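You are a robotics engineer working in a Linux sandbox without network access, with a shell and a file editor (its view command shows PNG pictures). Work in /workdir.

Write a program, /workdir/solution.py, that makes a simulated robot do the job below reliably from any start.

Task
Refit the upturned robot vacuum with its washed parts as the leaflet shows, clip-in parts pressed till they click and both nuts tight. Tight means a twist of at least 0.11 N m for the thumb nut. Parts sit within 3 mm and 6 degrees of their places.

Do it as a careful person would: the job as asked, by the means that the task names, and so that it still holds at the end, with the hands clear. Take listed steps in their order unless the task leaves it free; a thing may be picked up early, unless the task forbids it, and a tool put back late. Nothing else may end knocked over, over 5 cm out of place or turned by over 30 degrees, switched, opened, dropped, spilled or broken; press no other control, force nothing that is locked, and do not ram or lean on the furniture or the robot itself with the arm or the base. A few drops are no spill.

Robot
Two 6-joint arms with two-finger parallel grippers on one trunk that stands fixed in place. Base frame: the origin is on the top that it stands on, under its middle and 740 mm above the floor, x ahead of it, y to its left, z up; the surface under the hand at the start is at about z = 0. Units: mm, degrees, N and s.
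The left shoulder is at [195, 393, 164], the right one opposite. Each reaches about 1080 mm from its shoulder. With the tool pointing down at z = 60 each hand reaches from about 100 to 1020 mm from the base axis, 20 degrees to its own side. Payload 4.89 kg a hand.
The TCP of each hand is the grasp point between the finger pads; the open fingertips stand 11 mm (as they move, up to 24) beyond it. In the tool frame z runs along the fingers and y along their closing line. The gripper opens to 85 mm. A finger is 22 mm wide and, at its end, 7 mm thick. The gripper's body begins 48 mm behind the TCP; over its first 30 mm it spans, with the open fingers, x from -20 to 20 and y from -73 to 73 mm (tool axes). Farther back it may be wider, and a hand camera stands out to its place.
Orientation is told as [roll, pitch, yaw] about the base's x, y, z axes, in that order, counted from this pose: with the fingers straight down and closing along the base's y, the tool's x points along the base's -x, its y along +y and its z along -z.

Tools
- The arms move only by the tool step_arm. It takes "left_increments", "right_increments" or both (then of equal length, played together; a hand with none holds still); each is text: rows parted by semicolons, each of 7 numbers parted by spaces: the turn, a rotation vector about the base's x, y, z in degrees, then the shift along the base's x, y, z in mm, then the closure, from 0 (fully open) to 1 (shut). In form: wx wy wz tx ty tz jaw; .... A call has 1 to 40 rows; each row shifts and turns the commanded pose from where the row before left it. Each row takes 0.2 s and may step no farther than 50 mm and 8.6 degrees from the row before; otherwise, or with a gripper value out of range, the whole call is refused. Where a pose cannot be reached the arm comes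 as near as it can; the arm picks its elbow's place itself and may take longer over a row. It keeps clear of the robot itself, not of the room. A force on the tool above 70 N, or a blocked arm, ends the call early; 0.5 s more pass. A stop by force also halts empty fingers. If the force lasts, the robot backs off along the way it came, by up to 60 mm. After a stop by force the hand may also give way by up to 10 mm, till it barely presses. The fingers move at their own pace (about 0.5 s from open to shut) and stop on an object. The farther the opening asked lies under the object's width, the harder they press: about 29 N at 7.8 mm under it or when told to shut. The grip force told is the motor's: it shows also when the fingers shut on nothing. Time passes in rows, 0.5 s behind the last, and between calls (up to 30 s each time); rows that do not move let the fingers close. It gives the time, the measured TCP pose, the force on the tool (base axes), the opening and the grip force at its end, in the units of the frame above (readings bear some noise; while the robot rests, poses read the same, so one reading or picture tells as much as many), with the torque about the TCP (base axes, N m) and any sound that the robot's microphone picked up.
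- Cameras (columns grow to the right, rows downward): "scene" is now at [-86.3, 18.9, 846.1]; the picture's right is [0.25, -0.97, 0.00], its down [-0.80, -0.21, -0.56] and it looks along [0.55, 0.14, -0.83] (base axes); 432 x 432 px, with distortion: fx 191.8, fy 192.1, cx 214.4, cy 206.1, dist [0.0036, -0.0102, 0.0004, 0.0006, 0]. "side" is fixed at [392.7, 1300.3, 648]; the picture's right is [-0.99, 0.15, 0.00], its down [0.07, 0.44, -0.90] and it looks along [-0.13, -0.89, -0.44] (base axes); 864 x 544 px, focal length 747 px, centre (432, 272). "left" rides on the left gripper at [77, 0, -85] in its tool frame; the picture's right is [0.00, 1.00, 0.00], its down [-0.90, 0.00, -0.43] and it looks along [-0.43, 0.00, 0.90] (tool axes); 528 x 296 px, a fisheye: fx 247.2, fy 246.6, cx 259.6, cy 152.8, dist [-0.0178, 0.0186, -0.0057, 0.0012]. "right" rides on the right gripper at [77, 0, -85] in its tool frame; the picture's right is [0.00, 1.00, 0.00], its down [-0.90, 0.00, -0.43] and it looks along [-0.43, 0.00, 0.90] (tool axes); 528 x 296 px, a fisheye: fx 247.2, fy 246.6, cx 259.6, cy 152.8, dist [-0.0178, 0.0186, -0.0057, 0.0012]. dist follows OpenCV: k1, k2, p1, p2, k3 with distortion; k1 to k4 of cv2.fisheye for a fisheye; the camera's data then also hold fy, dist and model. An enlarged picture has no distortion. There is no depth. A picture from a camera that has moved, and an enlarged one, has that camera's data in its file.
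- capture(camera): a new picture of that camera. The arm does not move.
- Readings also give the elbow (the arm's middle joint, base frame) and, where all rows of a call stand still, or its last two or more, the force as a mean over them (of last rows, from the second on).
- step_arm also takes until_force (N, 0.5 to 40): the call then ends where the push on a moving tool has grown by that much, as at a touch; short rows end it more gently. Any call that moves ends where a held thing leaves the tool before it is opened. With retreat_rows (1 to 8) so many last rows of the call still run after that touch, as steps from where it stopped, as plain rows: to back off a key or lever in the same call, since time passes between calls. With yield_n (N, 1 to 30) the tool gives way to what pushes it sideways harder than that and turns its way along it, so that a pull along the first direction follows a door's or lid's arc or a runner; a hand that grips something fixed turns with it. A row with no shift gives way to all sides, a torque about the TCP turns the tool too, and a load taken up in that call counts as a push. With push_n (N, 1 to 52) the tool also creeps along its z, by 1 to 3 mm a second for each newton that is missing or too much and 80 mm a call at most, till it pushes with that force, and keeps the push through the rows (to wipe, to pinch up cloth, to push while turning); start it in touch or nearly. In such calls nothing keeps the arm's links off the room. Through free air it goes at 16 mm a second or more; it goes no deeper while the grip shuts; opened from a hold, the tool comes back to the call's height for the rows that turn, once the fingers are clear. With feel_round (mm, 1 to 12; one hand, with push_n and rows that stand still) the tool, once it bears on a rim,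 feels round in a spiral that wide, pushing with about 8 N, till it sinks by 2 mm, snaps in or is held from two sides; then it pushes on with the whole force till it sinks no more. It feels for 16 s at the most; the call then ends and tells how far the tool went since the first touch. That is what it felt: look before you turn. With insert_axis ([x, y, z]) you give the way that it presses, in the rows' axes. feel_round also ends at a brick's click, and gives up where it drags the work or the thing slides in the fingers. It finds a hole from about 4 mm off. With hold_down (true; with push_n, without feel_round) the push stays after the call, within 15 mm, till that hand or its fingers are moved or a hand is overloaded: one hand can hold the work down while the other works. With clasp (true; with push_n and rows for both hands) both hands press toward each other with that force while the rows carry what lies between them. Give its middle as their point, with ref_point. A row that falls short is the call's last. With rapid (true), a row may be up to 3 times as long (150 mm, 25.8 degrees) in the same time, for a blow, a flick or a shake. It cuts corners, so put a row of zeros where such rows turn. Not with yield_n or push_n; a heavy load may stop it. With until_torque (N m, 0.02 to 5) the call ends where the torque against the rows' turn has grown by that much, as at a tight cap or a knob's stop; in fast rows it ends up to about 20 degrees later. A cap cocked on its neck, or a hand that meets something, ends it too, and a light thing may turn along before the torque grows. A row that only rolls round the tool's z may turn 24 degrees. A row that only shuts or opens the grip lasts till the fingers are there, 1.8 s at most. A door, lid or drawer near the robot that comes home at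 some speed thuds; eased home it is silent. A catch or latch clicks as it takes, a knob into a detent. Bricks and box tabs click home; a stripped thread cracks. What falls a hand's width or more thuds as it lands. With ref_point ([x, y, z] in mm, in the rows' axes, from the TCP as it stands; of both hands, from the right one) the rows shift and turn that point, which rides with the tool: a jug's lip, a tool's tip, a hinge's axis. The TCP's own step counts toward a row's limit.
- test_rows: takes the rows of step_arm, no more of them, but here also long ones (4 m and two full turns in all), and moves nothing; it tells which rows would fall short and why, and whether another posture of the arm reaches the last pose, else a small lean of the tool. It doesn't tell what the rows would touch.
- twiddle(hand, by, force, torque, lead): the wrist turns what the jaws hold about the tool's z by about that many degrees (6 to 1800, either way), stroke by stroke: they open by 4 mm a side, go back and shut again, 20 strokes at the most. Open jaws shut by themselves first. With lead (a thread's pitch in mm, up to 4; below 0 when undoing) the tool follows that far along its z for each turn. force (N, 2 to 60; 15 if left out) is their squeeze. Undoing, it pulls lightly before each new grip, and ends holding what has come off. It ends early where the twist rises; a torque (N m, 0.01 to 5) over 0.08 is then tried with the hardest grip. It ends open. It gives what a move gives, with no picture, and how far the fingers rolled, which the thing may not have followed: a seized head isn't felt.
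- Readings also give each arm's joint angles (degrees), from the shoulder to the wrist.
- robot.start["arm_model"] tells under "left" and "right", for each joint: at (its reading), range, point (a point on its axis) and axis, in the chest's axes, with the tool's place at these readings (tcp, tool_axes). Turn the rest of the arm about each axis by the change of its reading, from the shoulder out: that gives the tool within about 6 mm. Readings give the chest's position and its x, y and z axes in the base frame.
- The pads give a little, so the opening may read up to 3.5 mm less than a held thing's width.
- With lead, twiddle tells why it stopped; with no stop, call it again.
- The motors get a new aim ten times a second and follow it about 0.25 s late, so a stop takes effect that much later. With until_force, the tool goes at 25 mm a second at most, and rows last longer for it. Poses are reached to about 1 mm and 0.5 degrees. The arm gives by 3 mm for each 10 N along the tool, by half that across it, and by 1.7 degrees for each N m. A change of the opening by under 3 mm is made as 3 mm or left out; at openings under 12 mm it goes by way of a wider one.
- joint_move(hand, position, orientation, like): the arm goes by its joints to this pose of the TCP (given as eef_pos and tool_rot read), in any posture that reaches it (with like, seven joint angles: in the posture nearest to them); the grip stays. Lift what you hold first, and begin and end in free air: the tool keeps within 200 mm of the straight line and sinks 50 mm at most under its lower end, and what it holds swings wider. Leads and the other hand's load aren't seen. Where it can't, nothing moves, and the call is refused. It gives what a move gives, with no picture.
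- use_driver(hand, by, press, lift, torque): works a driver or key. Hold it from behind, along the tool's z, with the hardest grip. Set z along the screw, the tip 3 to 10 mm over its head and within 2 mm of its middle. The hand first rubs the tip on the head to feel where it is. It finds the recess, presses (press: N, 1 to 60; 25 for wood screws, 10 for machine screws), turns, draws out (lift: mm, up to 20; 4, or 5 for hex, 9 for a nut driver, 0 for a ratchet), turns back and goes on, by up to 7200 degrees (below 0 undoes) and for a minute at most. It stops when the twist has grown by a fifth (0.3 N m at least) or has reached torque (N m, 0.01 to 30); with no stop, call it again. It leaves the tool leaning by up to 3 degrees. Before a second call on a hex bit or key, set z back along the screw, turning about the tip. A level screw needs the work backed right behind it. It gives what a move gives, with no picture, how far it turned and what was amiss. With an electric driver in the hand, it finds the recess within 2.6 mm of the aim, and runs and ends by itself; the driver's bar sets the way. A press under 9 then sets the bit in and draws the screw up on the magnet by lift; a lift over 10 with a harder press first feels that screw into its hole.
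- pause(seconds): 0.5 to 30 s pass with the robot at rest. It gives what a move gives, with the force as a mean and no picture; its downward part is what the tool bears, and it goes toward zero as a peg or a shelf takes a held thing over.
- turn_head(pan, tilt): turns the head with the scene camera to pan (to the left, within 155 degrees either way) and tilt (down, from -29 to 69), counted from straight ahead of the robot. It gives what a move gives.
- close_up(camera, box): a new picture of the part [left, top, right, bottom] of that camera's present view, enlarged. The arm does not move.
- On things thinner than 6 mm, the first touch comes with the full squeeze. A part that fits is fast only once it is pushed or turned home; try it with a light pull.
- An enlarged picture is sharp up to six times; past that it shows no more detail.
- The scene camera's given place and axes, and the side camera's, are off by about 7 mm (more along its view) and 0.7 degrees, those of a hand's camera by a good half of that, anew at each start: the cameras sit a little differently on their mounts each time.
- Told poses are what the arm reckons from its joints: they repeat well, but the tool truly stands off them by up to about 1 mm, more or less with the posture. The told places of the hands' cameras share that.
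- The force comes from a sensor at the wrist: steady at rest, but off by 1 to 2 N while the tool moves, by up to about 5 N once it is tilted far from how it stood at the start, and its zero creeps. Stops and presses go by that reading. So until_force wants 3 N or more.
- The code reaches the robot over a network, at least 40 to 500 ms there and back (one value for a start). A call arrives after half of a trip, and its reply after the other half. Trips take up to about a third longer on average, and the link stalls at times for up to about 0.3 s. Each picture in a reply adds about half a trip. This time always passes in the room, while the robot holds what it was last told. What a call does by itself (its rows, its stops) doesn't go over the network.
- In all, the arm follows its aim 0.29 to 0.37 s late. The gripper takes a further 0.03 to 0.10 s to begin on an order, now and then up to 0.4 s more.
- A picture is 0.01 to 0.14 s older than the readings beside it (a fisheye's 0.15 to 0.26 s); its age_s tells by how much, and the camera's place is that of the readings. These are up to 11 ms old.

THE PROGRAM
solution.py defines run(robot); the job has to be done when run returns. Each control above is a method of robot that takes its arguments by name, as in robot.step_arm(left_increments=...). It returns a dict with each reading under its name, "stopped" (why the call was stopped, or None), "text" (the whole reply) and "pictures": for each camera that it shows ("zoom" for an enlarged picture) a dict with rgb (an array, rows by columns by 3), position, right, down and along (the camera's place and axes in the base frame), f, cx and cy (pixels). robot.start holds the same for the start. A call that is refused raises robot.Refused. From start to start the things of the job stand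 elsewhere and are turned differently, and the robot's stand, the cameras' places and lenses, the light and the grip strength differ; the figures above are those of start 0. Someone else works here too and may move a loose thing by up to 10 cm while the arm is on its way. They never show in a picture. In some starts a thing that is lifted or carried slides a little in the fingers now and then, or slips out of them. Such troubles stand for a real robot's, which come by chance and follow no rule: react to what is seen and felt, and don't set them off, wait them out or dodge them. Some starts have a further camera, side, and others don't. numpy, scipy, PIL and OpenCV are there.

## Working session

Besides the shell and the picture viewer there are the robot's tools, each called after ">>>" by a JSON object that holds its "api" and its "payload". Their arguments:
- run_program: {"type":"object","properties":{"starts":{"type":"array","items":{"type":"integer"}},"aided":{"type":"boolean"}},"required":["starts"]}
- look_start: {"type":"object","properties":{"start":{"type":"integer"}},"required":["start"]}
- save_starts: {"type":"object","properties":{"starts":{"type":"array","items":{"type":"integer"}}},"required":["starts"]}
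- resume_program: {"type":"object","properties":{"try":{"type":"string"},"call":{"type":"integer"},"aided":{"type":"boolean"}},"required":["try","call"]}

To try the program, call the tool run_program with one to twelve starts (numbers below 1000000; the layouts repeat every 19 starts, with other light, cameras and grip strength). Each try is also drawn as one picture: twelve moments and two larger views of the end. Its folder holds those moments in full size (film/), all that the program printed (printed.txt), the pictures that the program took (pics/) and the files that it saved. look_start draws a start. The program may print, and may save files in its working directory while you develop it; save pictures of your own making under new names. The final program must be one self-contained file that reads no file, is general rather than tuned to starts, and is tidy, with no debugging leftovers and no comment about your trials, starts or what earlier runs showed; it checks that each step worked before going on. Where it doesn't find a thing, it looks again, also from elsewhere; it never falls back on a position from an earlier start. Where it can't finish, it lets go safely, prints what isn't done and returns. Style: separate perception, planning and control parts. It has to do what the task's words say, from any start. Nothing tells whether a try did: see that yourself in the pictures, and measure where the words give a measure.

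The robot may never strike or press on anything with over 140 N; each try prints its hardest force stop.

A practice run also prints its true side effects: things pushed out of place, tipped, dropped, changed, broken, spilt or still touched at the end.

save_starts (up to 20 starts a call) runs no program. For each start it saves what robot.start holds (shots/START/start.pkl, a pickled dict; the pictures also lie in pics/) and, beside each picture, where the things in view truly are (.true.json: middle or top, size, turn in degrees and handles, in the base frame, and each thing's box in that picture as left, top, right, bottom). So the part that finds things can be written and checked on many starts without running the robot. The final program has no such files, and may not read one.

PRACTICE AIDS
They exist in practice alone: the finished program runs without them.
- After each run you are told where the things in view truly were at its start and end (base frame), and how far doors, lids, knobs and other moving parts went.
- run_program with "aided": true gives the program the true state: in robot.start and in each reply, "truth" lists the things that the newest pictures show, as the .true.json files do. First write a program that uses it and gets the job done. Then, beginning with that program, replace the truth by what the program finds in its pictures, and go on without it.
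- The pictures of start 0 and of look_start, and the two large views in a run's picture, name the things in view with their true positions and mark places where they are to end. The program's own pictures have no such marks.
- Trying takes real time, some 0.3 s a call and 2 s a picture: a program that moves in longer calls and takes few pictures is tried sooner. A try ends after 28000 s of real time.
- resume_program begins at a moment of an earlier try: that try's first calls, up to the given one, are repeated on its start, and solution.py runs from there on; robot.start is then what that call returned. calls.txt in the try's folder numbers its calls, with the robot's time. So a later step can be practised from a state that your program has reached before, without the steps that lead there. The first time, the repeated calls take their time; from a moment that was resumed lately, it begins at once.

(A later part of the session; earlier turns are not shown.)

View /tmp/m.png

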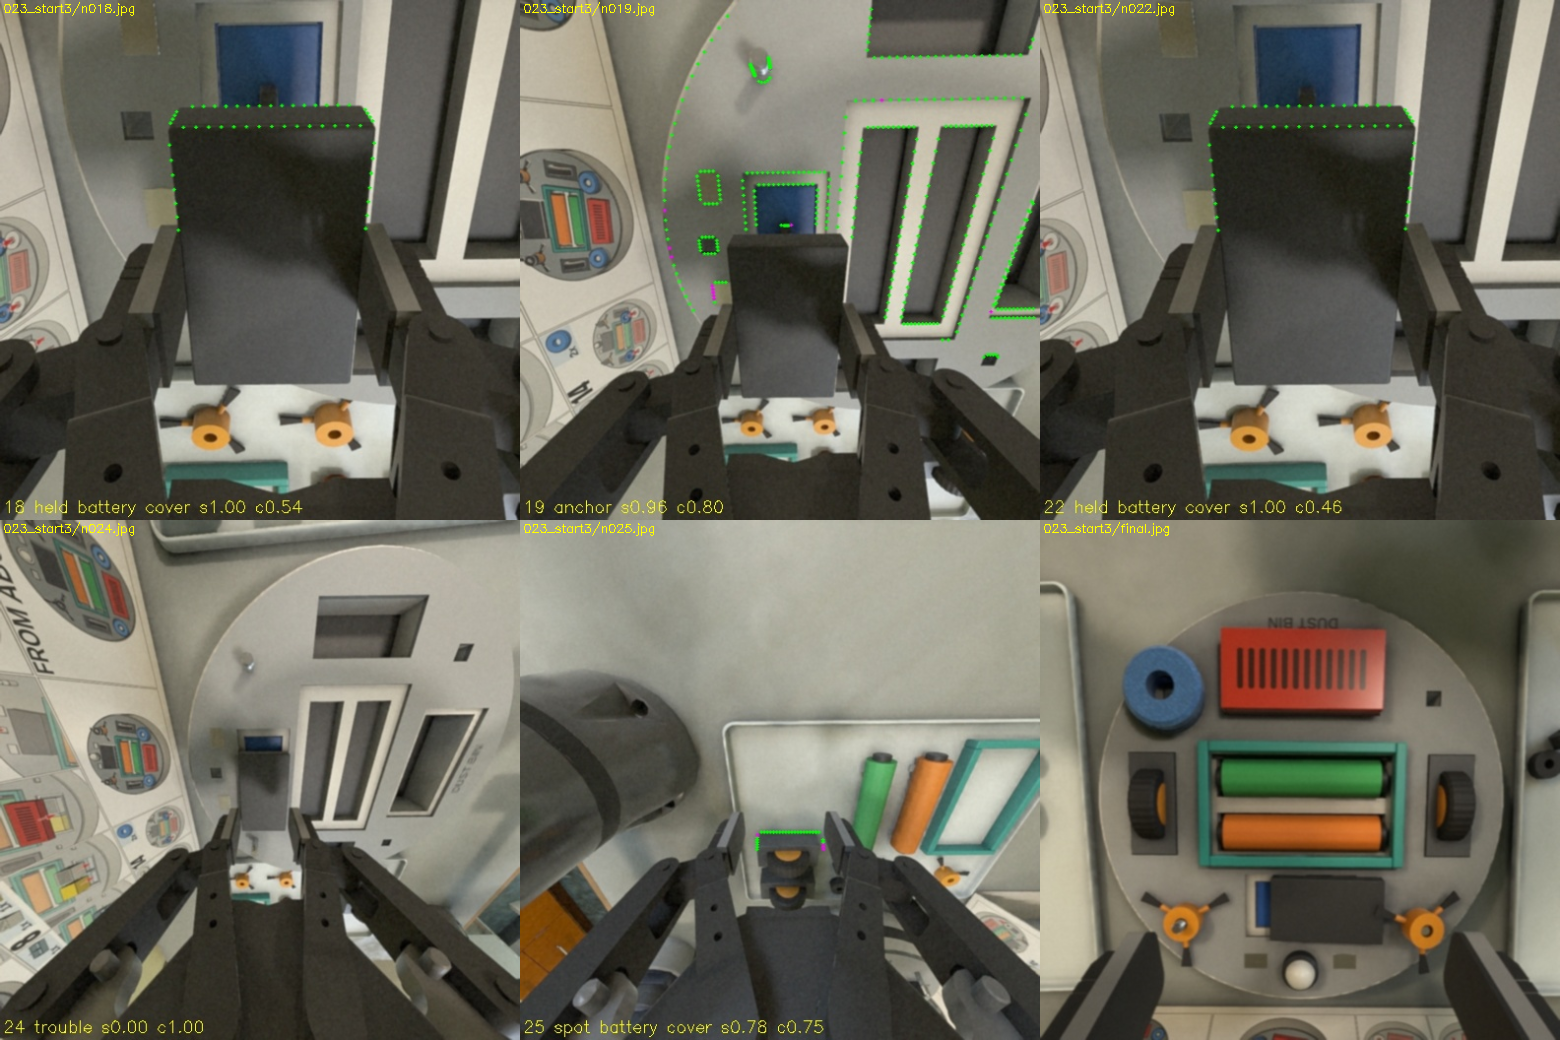

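```bash
cd /workdir; grep -A1 -E "^#(79[5-9]|80[0-3]|81[0-9]) " runs/023_start3/log.txt | cut -c1-420; echo; grep -n -i "setback\|STOPPED\|END\|Not fitted" runs/023_start7/dev.txt | grep -v "slipped out" | cut -c1-220
```

```text
#795 test_rows {'right_increments': '7 rows ..  -72.0 -0.2 0.588; 0.0 0.0 0.0 -0.0 0.0 96.4 0.588'}
   -> right hand would fall short: row 3, 4, 5, 6, 7 (row 3: joint 3 at its end (1 is at the shoulder); short by 14.0 mm and 20.0 degrees; no clear posture reaches the last pose from here)
#796 test_rows {'right_increments': '9 rows .. -72.0 -0.1 0.588; -0.0 0.0 0.0 -0.0 0.0 96.4 0.588'}
   -> right hand would fall short: row 4, 5, 6, 7, 8, 9 (row 4: joint 3 at its end (1 is at the shoulder); short by 8.0 mm and 28.0 degrees; no clear posture reaches the last pose from here)
#797 step_arm {'right_increments': '25 rows .. -0.0 -0.0 0.294; 0.0 -0.0 0.0 -0.0 -0.0 -0.0 0.294'}
   -> time: 1438.7 | right_eef_pos: [400.1, -450.4, 329.9] | right_tool_rot: [-0.2, -0.4, 0.1] | right_wrist_force: [0.1, 0.9, -0.1] | right_mean force: [0.05, 0.29, 0.11] | right_wrist_torque: [-0.14, 0.04, -0.01] | right_grip_width: 60.1 | right_grip_force: 0.0 | right_joint angles: [-28.2, -25.0, 0.0, 111.8, 87.3, 90.0, -28.3] | right_elbow: [-95.1, -329.1, 549.2] | right joints allow a turn about the tool's z of:
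#798 step_arm {'right_increments': '-0.0 0.4 0.0 0.0 0.0 0.0 0.294; 0.0 0.0 -0.0 0.0 0.0 0.0 0.294'}
   -> time: 1440.2 | right_eef_pos: [400.1, -450.3, 329.8] | right_tool_rot: [-0.2, 0.1, 0.1] | right_wrist_force: [-0.2, 1.2, 0.1] | right_wrist_torque: [-0.18, 0.01, -0.01] | right_grip_width: 60.1 | right_grip_force: 0.1 | right_joint angles: [-28.0, -24.6, 0.0, 111.5, 86.9, 90.2, -28.1] | right_elbow: [-93.0, -331.1, 550.1] | right joints allow a turn about the tool's z of: [200.0, -140.0]
#799 step_arm {'right_increments': '30 rows .. -15.2 3.5 0.294; 0.0 0.0 2.5 -10.0 -16.1 3.3 0.294'}
   -> time: 1447.2 | right_eef_pos: [-49.2, -311.7, 500.2] | right_tool_rot: [-0.2, -0.2, 74.8] | right_wrist_force: [0.1, 1.7, -0.4] | right_wrist_torque: [-0.23, 0.05, -0.02] | right_grip_width: 60.1 | right_grip_force: 0.0 | right_joint angles: [75.3, -45.0, 0.0, 90.0, 45.1, 90.2, 0.5] | right_elbow: [-23.0, -708.9, 464.0] | right joints allow a turn about the tool's z of: [170.0, -170.0]
#800 step_arm {'left_increments': '30 rows .. 2 21.8 -7.4 0.000; 0.0 0.0 2.5 3.6 22.3 -7.5 0.000'}
   -> time: 1454.2 | right_eef_pos: [-49.1, -311.5, 500.1] | right_tool_rot: [-0.2, -0.1, 74.9] | right_wrist_force: [-0.2, 1.3, -0.5] | right_wrist_torque: [-0.17, 0.0, -0.03] | right_grip_width: 60.1 | right_grip_force: 0.0 | right_joint angles: [75.2, -45.0, 0.0, 90.0, 45.1, 90.2, 0.4] | right_elbow: [-22.9, -708.9, 464.9]
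#801 test_rows {'left_increments': '6 rows .. -72.0 -0.2 0.588; 0.0 -0.0 0.0 -0.0 0.0 96.4 0.588'}
   -> left hand would fall short: row 3, 4, 5, 6 (row 3: the arm would meet the robot's body; short by 79.0 mm and 31.0 degrees; no clear posture reaches the last pose from here)
#802 test_rows {'left_increments': '8 rows .. 72.0 -0.1 0.588; -0.0 -0.0 0.0 -0.0 0.0 96.4 0.588'}
   -> left hand would fall short: row 3, 4, 5, 6, 7, 8 (row 3: the arm would meet the robot's body; short by 13.0 mm and 10.0 degrees; no clear posture reaches the last pose from here)
#803 close_up {'camera': 'left', 'box': [38, 0, 481, 295]}
   -> 0.67 times; it has an f, cx and cy of its own
--
#810 close_up {'camera': 'right', 'box': [166, 55, 351, 240]}
   -> 2.55 times; it has an f, cx and cy of its own
#811 test_rows {'right_increments': '7 rows ..  72.0 -2.1 0.588; 0.0 0.0 -0.0 -0.0 0.0 96.9 0.588'}
   -> right hand would fall short: row 5 (row 5: joint 4 at its end (1 is at the shoulder); short by 71.0 mm and 0.0 degrees; another posture of the arm reaches the last pose)
#812 test_rows {'right_increments': '9 rows ..  72.0 -2.0 0.588; -0.0 0.0 -0.0 0.0 0.0 96.8 0.588'}
   -> right hand would fall short: row 7 (row 7: joint 4 at its end (1 is at the shoulder); short by 36.0 mm and 0.0 degrees; another posture of the arm reaches the last pose)
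#813 step_arm {'right_increments': '26 rows .. 0.0 0.0 0.0 0.294; 0.0 -0.0 0.0 -0.0 0.0 0.0 0.294'}
   -> time: 1487.2 | right_eef_pos: [400.1, -450.1, 329.9] | right_tool_rot: [0.0, -0.4, -0.2] | right_wrist_force: [0.2, 0.8, 0.1] | right_mean force: [0.1, 0.19, 0.22] | right_wrist_torque: [-0.1, 0.06, -0.03] | right_grip_width: 60.1 | right_grip_force: 0.1 | right_joint angles: [-28.3, -25.0, 0.0, 111.7, 87.1, 89.8, -28.1] | right_elbow: [-95.0, -329.2, 548.9] | right joints allow a turn about the tool's z of: [2
#814 step_arm {'right_increments': '0.0 0.4 0.0 0.0 0.0 0.0 0.294; -0.0 0.0 -0.0 0.0 0.0 0.0 0.294'}
   -> time: 1488.6 | right_eef_pos: [400.2, -450.0, 329.8] | right_tool_rot: [0.0, 0.1, -0.2] | right_wrist_force: [0.5, 1.0, -0.3] | right_wrist_torque: [-0.13, 0.09, -0.04] | right_grip_width: 60.1 | right_grip_force: 0.0 | right_joint angles: [-28.1, -24.6, 0.0, 111.4, 86.8, 90.1, -27.9] | right_elbow: [-92.9, -330.1, 550.1] | right joints allow a turn about the tool's z of: [200.0, -140.0]
#815 step_arm {'right_increments': '30 rows .. -15.2 3.5 0.294; 0.0 0.0 2.5 -10.0 -16.1 3.3 0.294'}
   -> time: 1495.6 | right_eef_pos: [-49.7, -311.2, 499.0] | right_tool_rot: [-0.2, -0.1, 74.9] | right_wrist_force: [0.5, 1.2, -0.2] | right_wrist_torque: [-0.17, 0.09, -0.05] | right_grip_width: 60.1 | right_grip_force: 0.0 | right_joint angles: [75.6, -45.0, 0.0, 90.2, 45.3, 90.2, 0.7] | right_elbow: [-21.1, -708.9, 465.2] | right joints allow a turn about the tool's z of: [170.0, -170.0]
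#816 step_arm {'left_increments': '30 rows .. 21.6 -7.5 0.000; -0.0 -0.0 2.5 3.7 22.0 -7.6 0.000'}
   -> time: 1502.6 | right_eef_pos: [-49.9, -311.0, 498.9] | right_tool_rot: [-0.1, 0.0, 74.9] | right_wrist_force: [0.5, 1.6, 0.1] | right_wrist_torque: [-0.22, 0.1, -0.04] | right_grip_width: 60.1 | right_grip_force: 0.0 | right_joint angles: [75.6, -44.9, 0.0, 90.1, 45.2, 90.1, 0.7] | right_elbow: [-22.1, -709.0, 465.0]
#817 test_rows {'left_increments': '6 rows .. 72.0 -2.1 0.588; -0.0 -0.0 0.0 -0.0 0.0 96.9 0.588'}
   -> every row is in reach
#818 step_arm {'left_increments': '19 rows ..  0.0 -0.0 0.294; -0.0 0.0 -0.0 -0.0 0.0 -0.0 0.294'}
   -> time: 1506.7 | left_eef_pos: [287.5, 135.9, 142.2] | left_tool_rot: [84.9, -1.6, -25.3] | left_wrist_force: [-9.0, -2.5, 4.2] | left_wrist_torque: [-0.37, 0.13, -0.91] | left_grip_width: 60.1 | left_grip_force: 0.4 | left_joint angles: [61.1, 28.7, 0.0, 105.8, 53.2, 144.0, 84.5] | left_elbow: [152.0, 238.2, 537.1] | left joints allow a turn about the tool's z of: [260.0, -90.0] | stops so far: 1, the hardest at
#819 test_rows {'left_increments': '5 rows .. 44.9 31.2 0.000; -0.0 0.0 -0.0 8.7 -10.4 6.4 0.000'}
   -> every row is in reach

35:  SETBACK in take #145: no hand reaches the battery cover
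270:  SETBACK in take #559: the foam filter could not be gripped
284:  SETBACK in take #592: the foam filter could not be gripped
285:Not fitted foam filter the foam filter could not be gripped
286:END fitted 9 t=960
420:  STOPPED #812 the twist at the wrist rose to the torque asked for
438:  STOPPED #848 stopped in row 17 (left hand): the force on the tool passed its limit at 70 N (the readings are from after the stop); the commanded pose is now the measured one
439:  SETBACK in take #848: the left hand was stopped on its way
444:  STOPPED #866 stopped in row 18 (left hand): the force on the tool passed its limit at 70 N (the readings are from after the stop); the commanded pose is now the measured one
445:  SETBACK in take #866: the left hand was stopped on its way
446:Not fitted thumb nut the left hand was stopped on its way
447:END fitted 14 t=1550
503:  SETBACK in take #971: the mop disc could not be gripped
523:  SETBACK in take #1015: the mop disc could not be gripped
524:Not fitted mop disc the mop disc could not be gripped
525:END fitted 15 t=1841
584:  SETBACK in secure #1126: the mop pad is not in its seat
601:  SETBACK in rough_place #1147: the mop pad is not to be seen
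602:Not fitted mop pad the mop pad is not to be seen
603:END fitted 16 t=2052
604:END fitted 16 t=2059
```

```bash
cd /workdir; for d in runs/01[5-9]_start* runs/02[0-3]_start*; do [ -f $d/dev.txt ] && awk -v d=$d '/^== battery cover/{f=1} /^== green/{f=0} f && /feel 6|feel 38|lower ->|slide|HEARD/ {printf "%s | ", $0} END{print d}' $d/dev.txt | sed 's/  */ /g' | cut -c1-330; done
```

```text
 slide [ 0.03 -0.51 0.1 0.02 -0.05 -0.16] width 48.1 | feel 6 True #69 [ 0.1 0.2 4.7 -0.2 0.1 0.1] [0.7, 0.0, 0.8] 48.1 | lower -> False | slide [ 0.23 -0.1 0.13 0.01 -0.05 -0.04] width 48.1 | feel 6 True #76 [ 0.4 0.4 3.4 -0. 0.1 0.3] [0.5, 1.4, -0.4] 48.1 | HEARD #77 snap | feel 38 True #77 [ 0.4 0.9 -1.4 0.3 0. 0.4] [-1.3, -0
 slide [-0.16 0.36 0.08 -0. -0.04 0.01] width 47.9 | feel 6 True #72 [ 0.6 0.2 4.7 0. 0. -0.1] [0.0, 0.3, 0.8] 47.9 | lower -> False | slide [ 0.03 0.02 0.1 0.01 -0.05 -0.06] width 47.9 | feel 6 True #81 [-0.1 0.7 4.7 0.2 -0. 0.1] [-0.7, 0.3, 0.8] 47.9 | lower -> False | slide [-0.26 0.23 0.04 0.01 -0.03 -0.04] width 47.9 | feel
 slide [-0.33 -0.83 -0.17 0.04 0.07 -0.23] width 47.9 | feel 6 True #87 [-0.2 -0.1 3.7 -0.4 0. -0.1] [0.5, -0.3, 1.2] 47.9 | feel 38 True #88 [-0.2 1. -0.7 -0.4 -0. 0. ] [-0.5, -0.8, 3.7] 47.9 | lower -> True | feel 6 True #94 [ -0.3 -5.6 14.7 12. -12. -89.4] [0.3, 0.2, 0.9] 20.1 | HEARD #95 snap | feel 38 True #95 [ 0. -4.5 11.
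 slide [-0.09 -0.1 0.13 -0.01 -0.06 0.07] width 48.0 | feel 6 True #106 [0.4 0.1 2. 0.2 0.3 0.2] [0.6, -0.1, 1.0] 48.0 | HEARD #107 snap | feel 38 True #107 [-0. 0.1 -1.1 0.7 0.1 0.2] [0.6, 0.9, 1.1] 48.0 | lower -> True | runs/020_start21
 slide [-0.22 -0.06 0.04 0. 0.01 -0.01] width 48.1 | feel 6 True #100 [-0.1 -0.1 1.8 -0.2 -0. 0.3] [0.2, 0.4, 1.7] 48.1 | HEARD #101 snap | feel 38 True #101 [-0. 0.7 -0.7 0. -0. 0.3] [0.1, -0.3, 1.6] 48.1 | lower -> True | runs/020_start23
 slide [-1.08 0.77 -0.26 -0.08 0.03 0.14] width 48.1 SLID | feel 6 True #173 [ 0.1 -0.2 1.4 -0. -0.2 0. ] [-0.7, 0.9, 0.6] 48.1 | HEARD #174 snap | feel 38 True #174 [ 0.3 -0.2 -1.2 -0.1 -0.1 -0. ] [-0.8, 0.9, 1.7] 48.1 | lower -> True | runs/020_start24
 slide [-0.03 0.24 0.06 -0.01 -0.03 -0.07] width 48.0 | feel 6 True #67 [-0.2 -0.3 1.7 -0.2 -0.1 -0. ] [-0.7, 0.8, -0.1] 48.0 | HEARD #68 snap | feel 38 True #68 [ 0.1 0.1 -1.2 0.4 0. 0. ] [-0.5, 1.0, 0.8] 48.0 | lower -> True | runs/020_start27
 slide [ 0.14 -0.08 0.05 0. 0.01 -0.06] width 48.0 | feel 6 True #64 [-0.3 0.5 1.5 -0.1 -0. -0.1] [0.4, 0.3, 1.2] 48.0 | HEARD #65 snap | feel 38 True #65 [ 0.1 0.2 0.2 -0. 0.1 -0.1] [0.6, -0.1, 0.8] 48.0 | lower -> True | runs/020_start29
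 slide [-1.85 -0.06 2.89 -0.01 -0.12 0.05] width 48.0 SLID | feel 6 True #69 [ 0.7 -0.3 1.6 0.2 -0.1 -0.1] [0.0, 0.3, 1.7] 48.0 | HEARD #70 snap | feel 38 True #70 [ 0.5 -0.3 -4.8 1.1 0. 0.1] [-0.2, 0.6, 1.4] 48.0 | lower -> True | runs/020_start32
 slide [ 0.07 0.09 -0.01 -0.01 -0.01 -0.06] width 48.1 | feel 6 True #81 [ 0.5 0.3 2.2 -0. -0. -0. ] [0.4, 0.1, 1.5] 48.1 | HEARD #82 snap | feel 38 True #82 [ 0.1 0.7 -1.1 0.1 -0. -0. ] [-0.3, 0.2, 2.3] 48.1 | lower -> True | runs/020_start34
 slide [ 0.16 0.15 0.07 0. -0.02 -0.03] width 48.1 | feel 6 True #64 [ 0.1 0.1 4.2 -0.1 0.1 -0.2] [-0.2, -0.5, 1.0] 48.1 | HEARD #65 snap | feel 38 True #65 [-0.3 0.8 -1.5 0.6 0. -0.2] [0.0, 1.1, -1.2] 48.1 | lower -> True | runs/020_start35
 slide [ 0.16 0.05 0.27 0. -0.17 0.03] width 48.0 | feel 6 True #81 [ 0.1 0.6 2. 0.1 -0.1 -0.3] [1.0, 0.3, 1.0] 48.0 | HEARD #82 snap | feel 38 True #82 [ 0.3 0.6 -1.6 0.2 0. 0.3] [0.8, -0.2, 1.4] 48.0 | lower -> True | runs/020_start36
 slide [-0.18 -0.2 0.09 -0.01 -0.05 -0.04] width 47.9 | feel 6 True #98 [ 0.3 -0.1 2.4 -0.3 0.1 -0.1] [0.7, -0.1, 2.7] 47.9 | HEARD #99 snap | feel 38 True #99 [-0.2 0.6 -0.6 -0.5 0.1 -0.1] [0.1, -0.4, 3.0] 47.9 | lower -> True | runs/020_start37
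runs/022_start32
 slide [-0.53 -0.4 -0.06 0. -0.01 -0.08] width 48.1 | feel 6 True #113 [-0.1 0.5 4.8 -0.1 0. -0.2] [1.1, -0.2, 1.8] 48.1 | lower -> False | slide [-0.45 -0.52 -0.06 -0. -0.03 -0.07] width 48.1 | feel 6 True #122 [ 0.3 -0.3 4.5 0.1 -0.2 -0.1] [0.6, -0.6, 0.5] 48.1 | lower -> False | slide [-0.28 -0.51 0.03 0.01 -0.09 -0.13] width
 slide [-0.43 -0.52 -0.04 0.02 -0.01 -0.08] width 48.0 | feel 6 True #201 [ 0.1 -0.1 4.2 0.1 -0.1 -0.1] [-0.4, 0.5, 1.4] 48.0 | feel 38 True #202 [ 0.1 0.4 -1.8 -0.5 0. 0.1] [-0.9, 0.7, 3.5] 48.0 | lower -> True | feel 6 True #208 [ 0.5 -6.3 12. 11.6 -11.6 -89.1] [0.1, 0.4, 2.0] 19.9 | HEARD #209 snap | feel 38 True #209 [ 0.4 -
```

```bash
cd /workdir; sed -n '18,50p;246,286p;425,446p;478,524p' runs/023_start7/dev.txt | cut -c1-200; grep -h "spot" runs/02[23]_start*/dev.txt | awk '{for(i=1;i<=NF;i++) if($i=="tilt" && $(i+1)>4) print}' | cut -c1-120
```

```text
  [7] gripped battery pack [292.3 484.2   4.6  -1.5] tilt 0.1 s1.00 n38 c0.69
   width 6.0 grip 36.3 vs expected [ 0.14  0.22 -0.02 -0.02  0.    0.09]
  [8] held battery pack [438.4  80.  112.2  -0.4] tilt 0.4 s1.00 n39 c0.37
   slide [0.18 0.1  0.18 0.   0.01 0.02] width 6.0 
  [9] anchor [360.9  99.8   0.   -0. ] tilt 0.0 s0.99 n332 c0.80
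    feel 6 True #59 [ 0.5  0.2  0.7 -0.1  0.3 -0.4] [0.9, -0.6, -1.9] 6.0
  lower -> True
    feel 6 True #64 [  0.4   6.5  -3.8  -0.4 -23.6 178.1] [0.0, 0.7, 0.9] 14.8
  pushed to 0.4
  [10] seated battery pack [439.1  99.8  24.2  -0.4] tilt 0.1 s0.84 n81 c0.40
   off [ 0.21  0.08  0.22  0.13 -0.02 -0.41]
== battery cover (78, 0, 62.0) #67 t=111
  [-] rough battery cover nothing
  survey left ((array([55.,  0.,  0.]), 370),) #67
  [12] rough battery cover [221.5 480.2   4.4  -0.1] tilt 0.0 s0.70 n37 c0.57
  DRAG [221.5 480.2   4.4  -0.1] [221.5 480.2   4.4  -0.1]
  mount [-6.26  1.24  0.88  0.38  0.05  0.11] vacuum [360.1  99.6  -0.1   0. ] strays 0.2 views 5
  SETBACK in take #145: no hand reaches the battery cover
  RECOVER [363.5 115.  161.6 -99.8] t=163.5
  [13] trouble [0. 0. 0. 0.] tilt 0.0 s0.00 n0 c1.00
== battery cover (78, 0, 62.0) #148 t=168
  [14] rough battery cover [221.5 480.2   4.4  -0.1] tilt 0.0 s0.70 n37 c0.57
    feel 3 True #163 [-205.1  382.7  -41.3   -0.1    0.3   45.1] [0.1, 0.1, 0.8] 13.9
  DRAG [221.5 480.2   4.4  -0.1] [246.5 480.2   4.4  -0.1]
  [15] spot battery cover [250.4 478.9   4.7   1. ] tilt 0.0 s1.00 n64 c0.81
  grip by right yaw -89 lean 15 #173
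  [16] gripped battery cover [ 250.7  479.5    4.6 -178.9] tilt 0.2 s1.00 n25 c0.81
   width 48.0 grip 30.5 vs expected [ 0.5   0.56  0.25 -0.04 -0.    0.17]
  INJECT battery cover tilt -34 #180
  SETBACK in put_in #181: the battery cover slipped out of the fingers
  RECOVER [235.1 469.1 127.8 102.3] t=221.1
  [17] trouble [0. 0. 0. 0.] tilt 0.0 s0.00 n0 c1.00
== battery cover (78, 0, 62.0) #184 t=224
  [-] rough foam filter nothing
  survey left ((array([55.,  0.,  0.]), 370),) #506
  [93] rough foam filter [501.5 300.    4.1  58. ] tilt 0.0 s0.48 n43 c0.29
  survey right ((array([55.,  0.,  0.]), 370),) #511
  [94] rough foam filter [ 418.2 -143.4    4.2    0.5] tilt 0.1 s1.00 n80 c0.86
  [95] spot foam filter [ 418.3 -144.5    4.3    0.3] tilt 0.1 s1.00 n80 c0.96
  grip by right yaw -90 lean 0 #518
  [96] gripped foam filter [ 419.5 -144.5    4.5 -179.7] tilt 0.5 s1.00 n43 c0.92
   width 25.2 grip 9.6 vs expected [ 0.43  0.46 -0.26 -0.01  0.01 -0.01]
  INJECT foam filter tilt 33 #524
  SETBACK in put_in #525: the foam filter slipped out of the fingers
  RECOVER [ 420.5 -115.   151.1   91.1] t=799.9
  [97] trouble [0. 0. 0. 0.] tilt 0.0 s0.00 n0 c1.00
== foam filter (-94, 26, 27) #528 t=803
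  [98] spot foam filter [ 402.9 -149.    22.4 -132.6] tilt 89.6 s0.98 n69 c0.84
  [99] spot foam filter [ 354.4 -147.    22.1 -157.4] tilt 90.6 s0.90 n55 c0.88
  [100] spot foam filter [ 402.2 -148.2   22.3   89.2] tilt 89.9 s0.99 n49 c0.93
  [101] spot foam filter [ 354.4 -147.    22.1 -177.9] tilt 90.5 s0.88 n54 c0.88
  [102] spot foam filter [ 402.1 -148.4   22.2   87.5] tilt 90.0 s1.00 n50 c0.92
  [103] spot foam filter [ 354.4 -147.1   22.4 -171.3] tilt 90.5 s0.88 n54 c0.90
  [104] spot foam filter [ 403.8 -149.2   26.4    1.2] tilt 99.8 s1.00 n47 c0.93
  [105] spot foam filter [ 354.4 -147.2   22.2 -163.4] tilt 90.5 s0.89 n55 c0.90
  [106] spot foam filter [ 401.8 -148.8   21.2  158.3] tilt 87.4 s1.00 n50 c0.92
  [107] spot foam filter [ 354.2 -147.    22.1 -164.1] tilt 90.6 s0.88 n55 c0.92
  SETBACK in take #559: the foam filter could not be gripped
  RECOVER [ 369.  -148.8  108.4  177.3] t=875.0
  [108] trouble [0. 0. 0. 0.] tilt 0.0 s0.00 n0 c1.00
== foam filter (-94, 26, 27) #562 t=882
  [109] spot foam filter [ 403.  -149.1   22.8 -103.5] tilt 89.9 s0.96 n56 c0.68
  [110] spot foam filter [ 354.5 -147.3   22.1 -147.6] tilt 90.4 s0.89 n55 c0.88
  [111] spot foam filter [ 402.1 -148.2   22.5   90.5] tilt 89.8 s1.00 n50 c0.93
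  [112] spot foam filter [ 354.4 -146.8   22.1 -157.3] tilt 90.5 s0.87 n54 c0.88
  [113] spot foam filter [ 402.  -148.4   22.2  101.4] tilt 89.3 s0.98 n49 c0.93
  [114] spot foam filter [ 354.2 -147.1   22.3 -171.3] tilt 90.5 s0.88 n54 c0.90
  [115] spot foam filter [ 402.3 -148.6   22.4   90.3] tilt 89.9 s1.00 n50 c0.93
  [116] spot foam filter [ 354.3 -147.1   22.1 -164.7] tilt 90.5 s0.88 n55 c0.90
  [117] spot foam filter [ 402.3 -148.7   22.2   89.6] tilt 89.9 s1.00 n50 c0.92
  [118] spot foam filter [ 354.1 -146.9   22.1 -174.8] tilt 90.6 s0.88 n55 c0.90
  SETBACK in take #592: the foam filter could not be gripped
Not fitted foam filter the foam filter could not be gripped
END fitted 9 t=960
  [-] rough thumb nut nothing
  survey left ((array([55.,  0.,  0.]), 370),) #818
  [170] rough thumb nut [336.6 342.9   4.1   0. ] tilt 0.0 s0.82 n44 c0.56
  [171] spot thumb nut [336.6 343.3   4.1   0. ] tilt 0.0 s0.93 n50 c0.47
  grip by right yaw 0 lean 0 #827
  [172] gripped thumb nut [336.7 343.5   4.1 179.9] tilt 0.2 s0.96 n34 c0.18
   width 24.8 grip 29.6 vs expected [-0.12  0.43  0.01  0.    0.    0.  ]
  INJECT thumb nut tilt -30 #834
  SETBACK in put_in #835: the thumb nut slipped out of the fingers
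  RECOVER [ 339.4  330.1  125.4 -178.7] t=1458.6
  [173] trouble [0. 0. 0. 0.] tilt 0.0 s0.00 n0 c1.00
== thumb nut (89, 89, 80.5) #838 t=1462
  [174] spot thumb nut [334.4 326.2  15.1  25.9] tilt 89.6 s0.97 n42 c0.72
  STOPPED #848 stopped in row 17 (left hand): the force on the tool passed its limit at 70 N (the readings are from after the stop); the commanded pose is now the measured one
  SETBACK in take #848: the left hand was stopped on its way
  RECOVER [353.7 416.   71.3 140.1] t=1489.3
  [175] trouble [0. 0. 0. 0.] tilt 0.0 s0.00 n0 c1.00
== thumb nut (89, 89, 80.5) #851 t=1494
  [176] spot thumb nut [334.5 327.3  15.3  53.8] tilt 89.9 s0.97 n43 c0.70
  STOPPED #866 stopped in row 18 (left hand): the force on the tool passed its limit at 70 N (the readings are from after the stop); the commanded pose is now the measured one
  SETBACK in take #866: the left hand was stopped on its way
Not fitted thumb nut the left hand was stopped on its way
  survey left ((array([55.,  0.,  0.]), 370),) #918
  [190] rough mop disc [519.5 507.9   4.3   0. ] tilt 0.0 s0.29 n26 c0.56
  survey right ((array([55.,  0.,  0.]), 370),) #923
  [191] rough mop disc [ 327.6 -149.1    3.9    0. ] tilt 0.0 s0.80 n70 c0.89
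  [192] spot mop disc [ 328.1 -149.4    4.1    0. ] tilt 0.0 s0.98 n85 c0.82
  grip by right yaw 0 lean 0 #930
  [193] gripped mop disc [ 328.  -149.2    4.1  179.8] tilt 0.1 s0.94 n50 c0.70
   width 18.0 grip 28.1 vs expected [ 0.21  0.37  0.08 -0.    0.01  0.  ]
  INJECT mop disc tilt 23 #936
  SETBACK in put_in #937: the mop disc slipped out of the fingers
  RECOVER [ 308.6 -145.5  148.9 -179.3] t=1663.5
  [194] trouble [0. 0. 0. 0.] tilt 0.0 s0.00 n0 c1.00
== mop disc (-79, 97, 48.75) #940 t=1666
  [195] spot mop disc [ 265.1 -137.8   -4.9  175.3] tilt 15.7 s0.91 n61 c0.94
  [196] spot mop disc [ 258.2 -142.7   -3.9   60.9] tilt 7.5 s0.89 n79 c0.92
  [197] spot mop disc [ 257.9 -143.3   -4.1  -18.7] tilt 8.0 s0.89 n77 c0.91
  grip by right yaw -3 lean 8 #951
  GRIP FAILED #955 [ 0.1  8.3 71.4 -0.1 -0.2 -0.2] [0.0, 0.7, 0.1] 28.3
  [198] spot mop disc [ 256.5 -140.5   -5.6    5.9] tilt 7.3 s0.85 n69 c0.94
  grip by right yaw 86 lean 7 #959
    feel 5 True #960 [ 0.4 -0.4  2.6 -0.2  0.2 -0.1] [0.3, 0.9, 1.3] 28.3
  GRIP FAILED #963 [ 8.5 -1.1 71.8 -0.2  0.2 -0.1] [0.0, 1.1, 0.0] 28.1
  [199] spot mop disc [ 258.1 -139.9   -4.9   39. ] tilt 4.2 s0.88 n76 c0.87
  grip by right yaw 26 lean 4 #967
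  GRIP FAILED #971 [-1.3  2.5 72.   0.3  0.2 -0.2] [0.1, 0.8, 0.2] 28.1
  SETBACK in take #971: the mop disc could not be gripped
  RECOVER [ 258.7 -134.3  117.3 -154.1] t=1737.1
  [200] trouble [0. 0. 0. 0.] tilt 0.0 s0.00 n0 c1.00
== mop disc (-79, 97, 48.75) #974 t=1741
  [201] spot mop disc [ 260.  -135.2   -6.7  -71.5] tilt 9.7 s0.95 n67 c0.92
  [202] spot mop disc [ 257.2 -140.5   -4.7   38.8] tilt 5.7 s0.87 n73 c0.92
  grip by right yaw -59 lean 6 #984
  GRIP FAILED #988 [ 5.6  3.4 70.7  0.2  0.3 -0.2] [-0.1, 0.9, 0.0] 28.1
  [203] spot mop disc [ 264.3 -129.6   -6.6  -73.6] tilt 15.1 s0.89 n61 c0.90
  [204] spot mop disc [ 265.7 -135.    37.1   72.1] tilt 178.6 s0.99 n65 c0.94
  [205] spot mop disc [ 265.4 -135.4   37.7   11.4] tilt 179.9 s1.00 n70 c0.95
  grip by right yaw -30 lean 26 #999
    feel 5 True #1000 [ 0.5  0.4  9.9 -0.2  0.4  0.1] [0.0, 0.0, 0.8] 61.2
  GRIP FAILED #1002 [ 0.4 -0.5 71.7 -0.1  0.4  0.1] [-0.1, 0.0, 0.8] 61.2
  [206] spot mop disc [ 269.3 -134.3   -2.5 -175.2] tilt 14.0 s0.88 n68 c0.94
  [207] spot mop disc [ 265.4 -135.3   37.   -57.4] tilt 178.8 s0.98 n67 c0.89
  [208] spot mop disc [ 264.9 -135.8   37.7  -26.7] tilt 179.6 s0.96 n67 c0.72
  grip by right yaw -120 lean 26 #1012
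    feel 5 True #1013 [ 1.1 -0.2  6.   0.4  0.  -0.2] [-0.2, 1.9, 0.3] 61.2
  GRIP FAILED #1015 [ 0.9  0.  71.9 -0.1 -0.1 -0.1] [-0.5, 2.0, -0.3] 61.2
  SETBACK in take #1015: the mop disc could not be gripped
Not fitted mop disc the mop disc could not be gripped
  [2] spot drive module [ 240.4  257.9   17.6 -179.6] tilt 57.9 s0.86 n80 c0.61
  [3] spot drive module [239.8 256.7  18.2 179.1] tilt 58.8 s0.81 n80 c0.58
  [5] spot drive module [239.8 256.8  17.8 179.1] tilt 58.8 s0.80 n80 c0.58
  [7] spot drive module [238.8 257.   17.9 178.5] tilt 58.2 s0.80 n81 c0.55
  [10] spot drive module [239.  257.   19.7 179. ] tilt 61.5 s0.91 n71 c0.66
  [11] spot drive module [238.5 257.3  18.  178.1] tilt 58.0 s0.81 n82 c0.55
  [13] spot drive module [237.8 257.3  17.9 177.9] tilt 57.7 s0.80 n82 c0.56
  [15] spot drive module [237.9 257.4  17.8 178.2] tilt 57.8 s0.78 n79 c0.55
  [112] spot drive module [ 239.1  246.4   21.5 -179.6] tilt 89.8 s0.95 n88 c0.64
  [113] spot drive module [ 239.2  245.4   21.4 -179.5] tilt 90.8 s0.95 n86 c0.63
  [25] spot battery cover [240.6 295.4  15.1  90.6] tilt 39.4 s0.78 n26 c0.75
  [60] spot drive module [236.  290.1  17.8  -2.9] tilt 57.3 s0.99 n92 c0.25
  [61] spot drive module [236.  290.5  17.5  -2.6] tilt 57.1 s0.86 n91 c0.40
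  [161] spot thumb nut [302.1 228.5  15.5  36.2] tilt 90.1 s0.98 n55 c0.65
  [163] spot thumb nut [ 301.9  228.3   15.1 -145.3] tilt 89.1 s0.98 n32 c0.83
  [182] spot mop disc [ 280.  -333.1   33.6 -172.9] tilt 178.2 s0.89 n59 c0.81
  [183] spot mop disc [ 284.3 -332.2   -2.9 -168.7] tilt 14.3 s0.89 n69 c0.90
  [184] spot mop disc [ 279.4 -333.5   36.8 -118.9] tilt 179.8 s0.99 n68 c0.92
  [185] spot mop disc [ 279.  -330.5   -4.7  -77.2] tilt 7.6 s0.89 n65 c0.88
  [186] spot mop disc [ 279.6 -333.7   36.6 -103.2] tilt 179.7 s0.99 n66 c0.92
  [187] spot mop disc [ 279.5 -333.4   37.3  -95.9] tilt 179.6 s0.99 n70 c0.82
  [198] spot mop disc [ 303.8 -418.2    5.8 -148.1] tilt 36.8 s0.97 n85 c0.89
  [200] spot mop disc [ 303.1 -419.2    5.8 -137.8] tilt 36.7 s0.98 n85 c0.88
  [56] spot drive module [ 253.3  357.5    3.3 -178.3] tilt 7.9 s0.70 n88 c0.74
  [98] spot foam filter [ 402.9 -149.    22.4 -132.6] tilt 89.6 s0.98 n69 c0.84
  [99] spot foam filter [ 354.4 -147.    22.1 -157.4] tilt 90.6 s0.90 n55 c0.88
  [100] spot foam filter [ 402.2 -148.2   22.3   89.2] tilt 89.9 s0.99 n49 c0.93
  [101] spot foam filter [ 354.4 -147.    22.1 -177.9] tilt 90.5 s0.88 n54 c0.88
  [102] spot foam filter [ 402.1 -148.4   22.2   87.5] tilt 90.0 s1.00 n50 c0.92
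  [103] spot foam filter [ 354.4 -147.1   22.4 -171.3] tilt 90.5 s0.88 n54 c0.90
  [104] spot foam filter [ 403.8 -149.2   26.4    1.2] tilt 99.8 s1.00 n47 c0.93
  [105] spot foam filter [ 354.4 -147.2   22.2 -163.4] tilt 90.5 s0.89 n55 c0.90
  [106] spot foam filter [ 401.8 -148.8   21.2  158.3] tilt 87.4 s1.00 n50 c0.92
  [107] spot foam filter [ 354.2 -147.    22.1 -164.1] tilt 90.6 s0.88 n55 c0.92
  [109] spot foam filter [ 403.  -149.1   22.8 -103.5] tilt 89.9 s0.96 n56 c0.68
  [110] spot foam filter [ 354.5 -147.3   22.1 -147.6] tilt 90.4 s0.89 n55 c0.88
  [111] spot foam filter [ 402.1 -148.2   22.5   90.5] tilt 89.8 s1.00 n50 c0.93
  [112] spot foam filter [ 354.4 -146.8   22.1 -157.3] tilt 90.5 s0.87 n54 c0.88
  [113] spot foam filter [ 402.  -148.4   22.2  101.4] tilt 89.3 s0.98 n49 c0.93
  [114] spot foam filter [ 354.2 -147.1   22.3 -171.3] tilt 90.5 s0.88 n54 c0.90
  [115] spot foam filter [ 402.3 -148.6   22.4   90.3] tilt 89.9 s1.00 n50 c0.93
  [116] spot foam filter [ 354.3 -147.1   22.1 -164.7] tilt 90.5 s0.88 n55 c0.90
  [117] spot foam filter [ 402.3 -148.7   22.2   89.6] tilt 89.9 s1.00 n50 c0.92
  [118] spot foam filter [ 354.1 -146.9   22.1 -174.8] tilt 90.6 s0.88 n55 c0.90
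  [174] spot thumb nut [334.4 326.2  15.1  25.9] tilt 89.6 s0.97 n42 c0.72
  [176] spot thumb nut [334.5 327.3  15.3  53.8] tilt 89.9 s0.97 n43 c0.70
  [183] spot mop disc [ 314.5 -316.1   55.9 -179.9] tilt 142.7 s0.71 n36 c0.77
  [195] spot mop disc [ 265.1 -137.8   -4.9  175.3] tilt 15.7 s0.91 n61 c0.94
  [196] spot mop disc [ 258.2 -142.7   -3.9   60.9] tilt 7.5 s0.89 n79 c0.92
  [197] spot mop disc [ 257.9 -143.3   -4.1  -18.7] tilt 8.0 s0.89 n77 c0.91
  [198] spot mop disc [ 256.5 -140.5   -5.6    5.9] tilt 7.3 s0.85 n69 c0.94
  [199] spot mop disc [ 258.1 -139.9   -4.9   39. ] tilt 4.2 s0.88 n76 c0.87
  [201] spot mop disc [ 260.  -135.2   -6.7  -71.5] tilt 9.7 s0.95 n67 c0.92
  [202] spot mop disc [ 257.2 -140.5   -4.7   38.8] tilt 5.7 s0.87 n73 c0.92
  [203] spot mop disc [ 264.3 -129.6   -6.6  -73.6] tilt 15.1 s0.89 n61 c0.90
  [204] spot mop disc [ 265.7 -135.    37.1   72.1] tilt 178.6 s0.99 n65 c0.94
  [205] spot mop disc [ 265.4 -135.4   37.7   11.4] tilt 179.9 s1.00 n70 c0.95
  [206] spot mop disc [ 269.3 -134.3   -2.5 -175.2] tilt 14.0 s0.88 n68 c0.94
  [207] spot mop disc [ 265.4 -135.3   37.   -57.4] tilt 178.8 s0.98 n67 c0.89
  [208] spot mop disc [ 264.9 -135.8   37.7  -26.7] tilt 179.6 s0.96 n67 c0.72
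```

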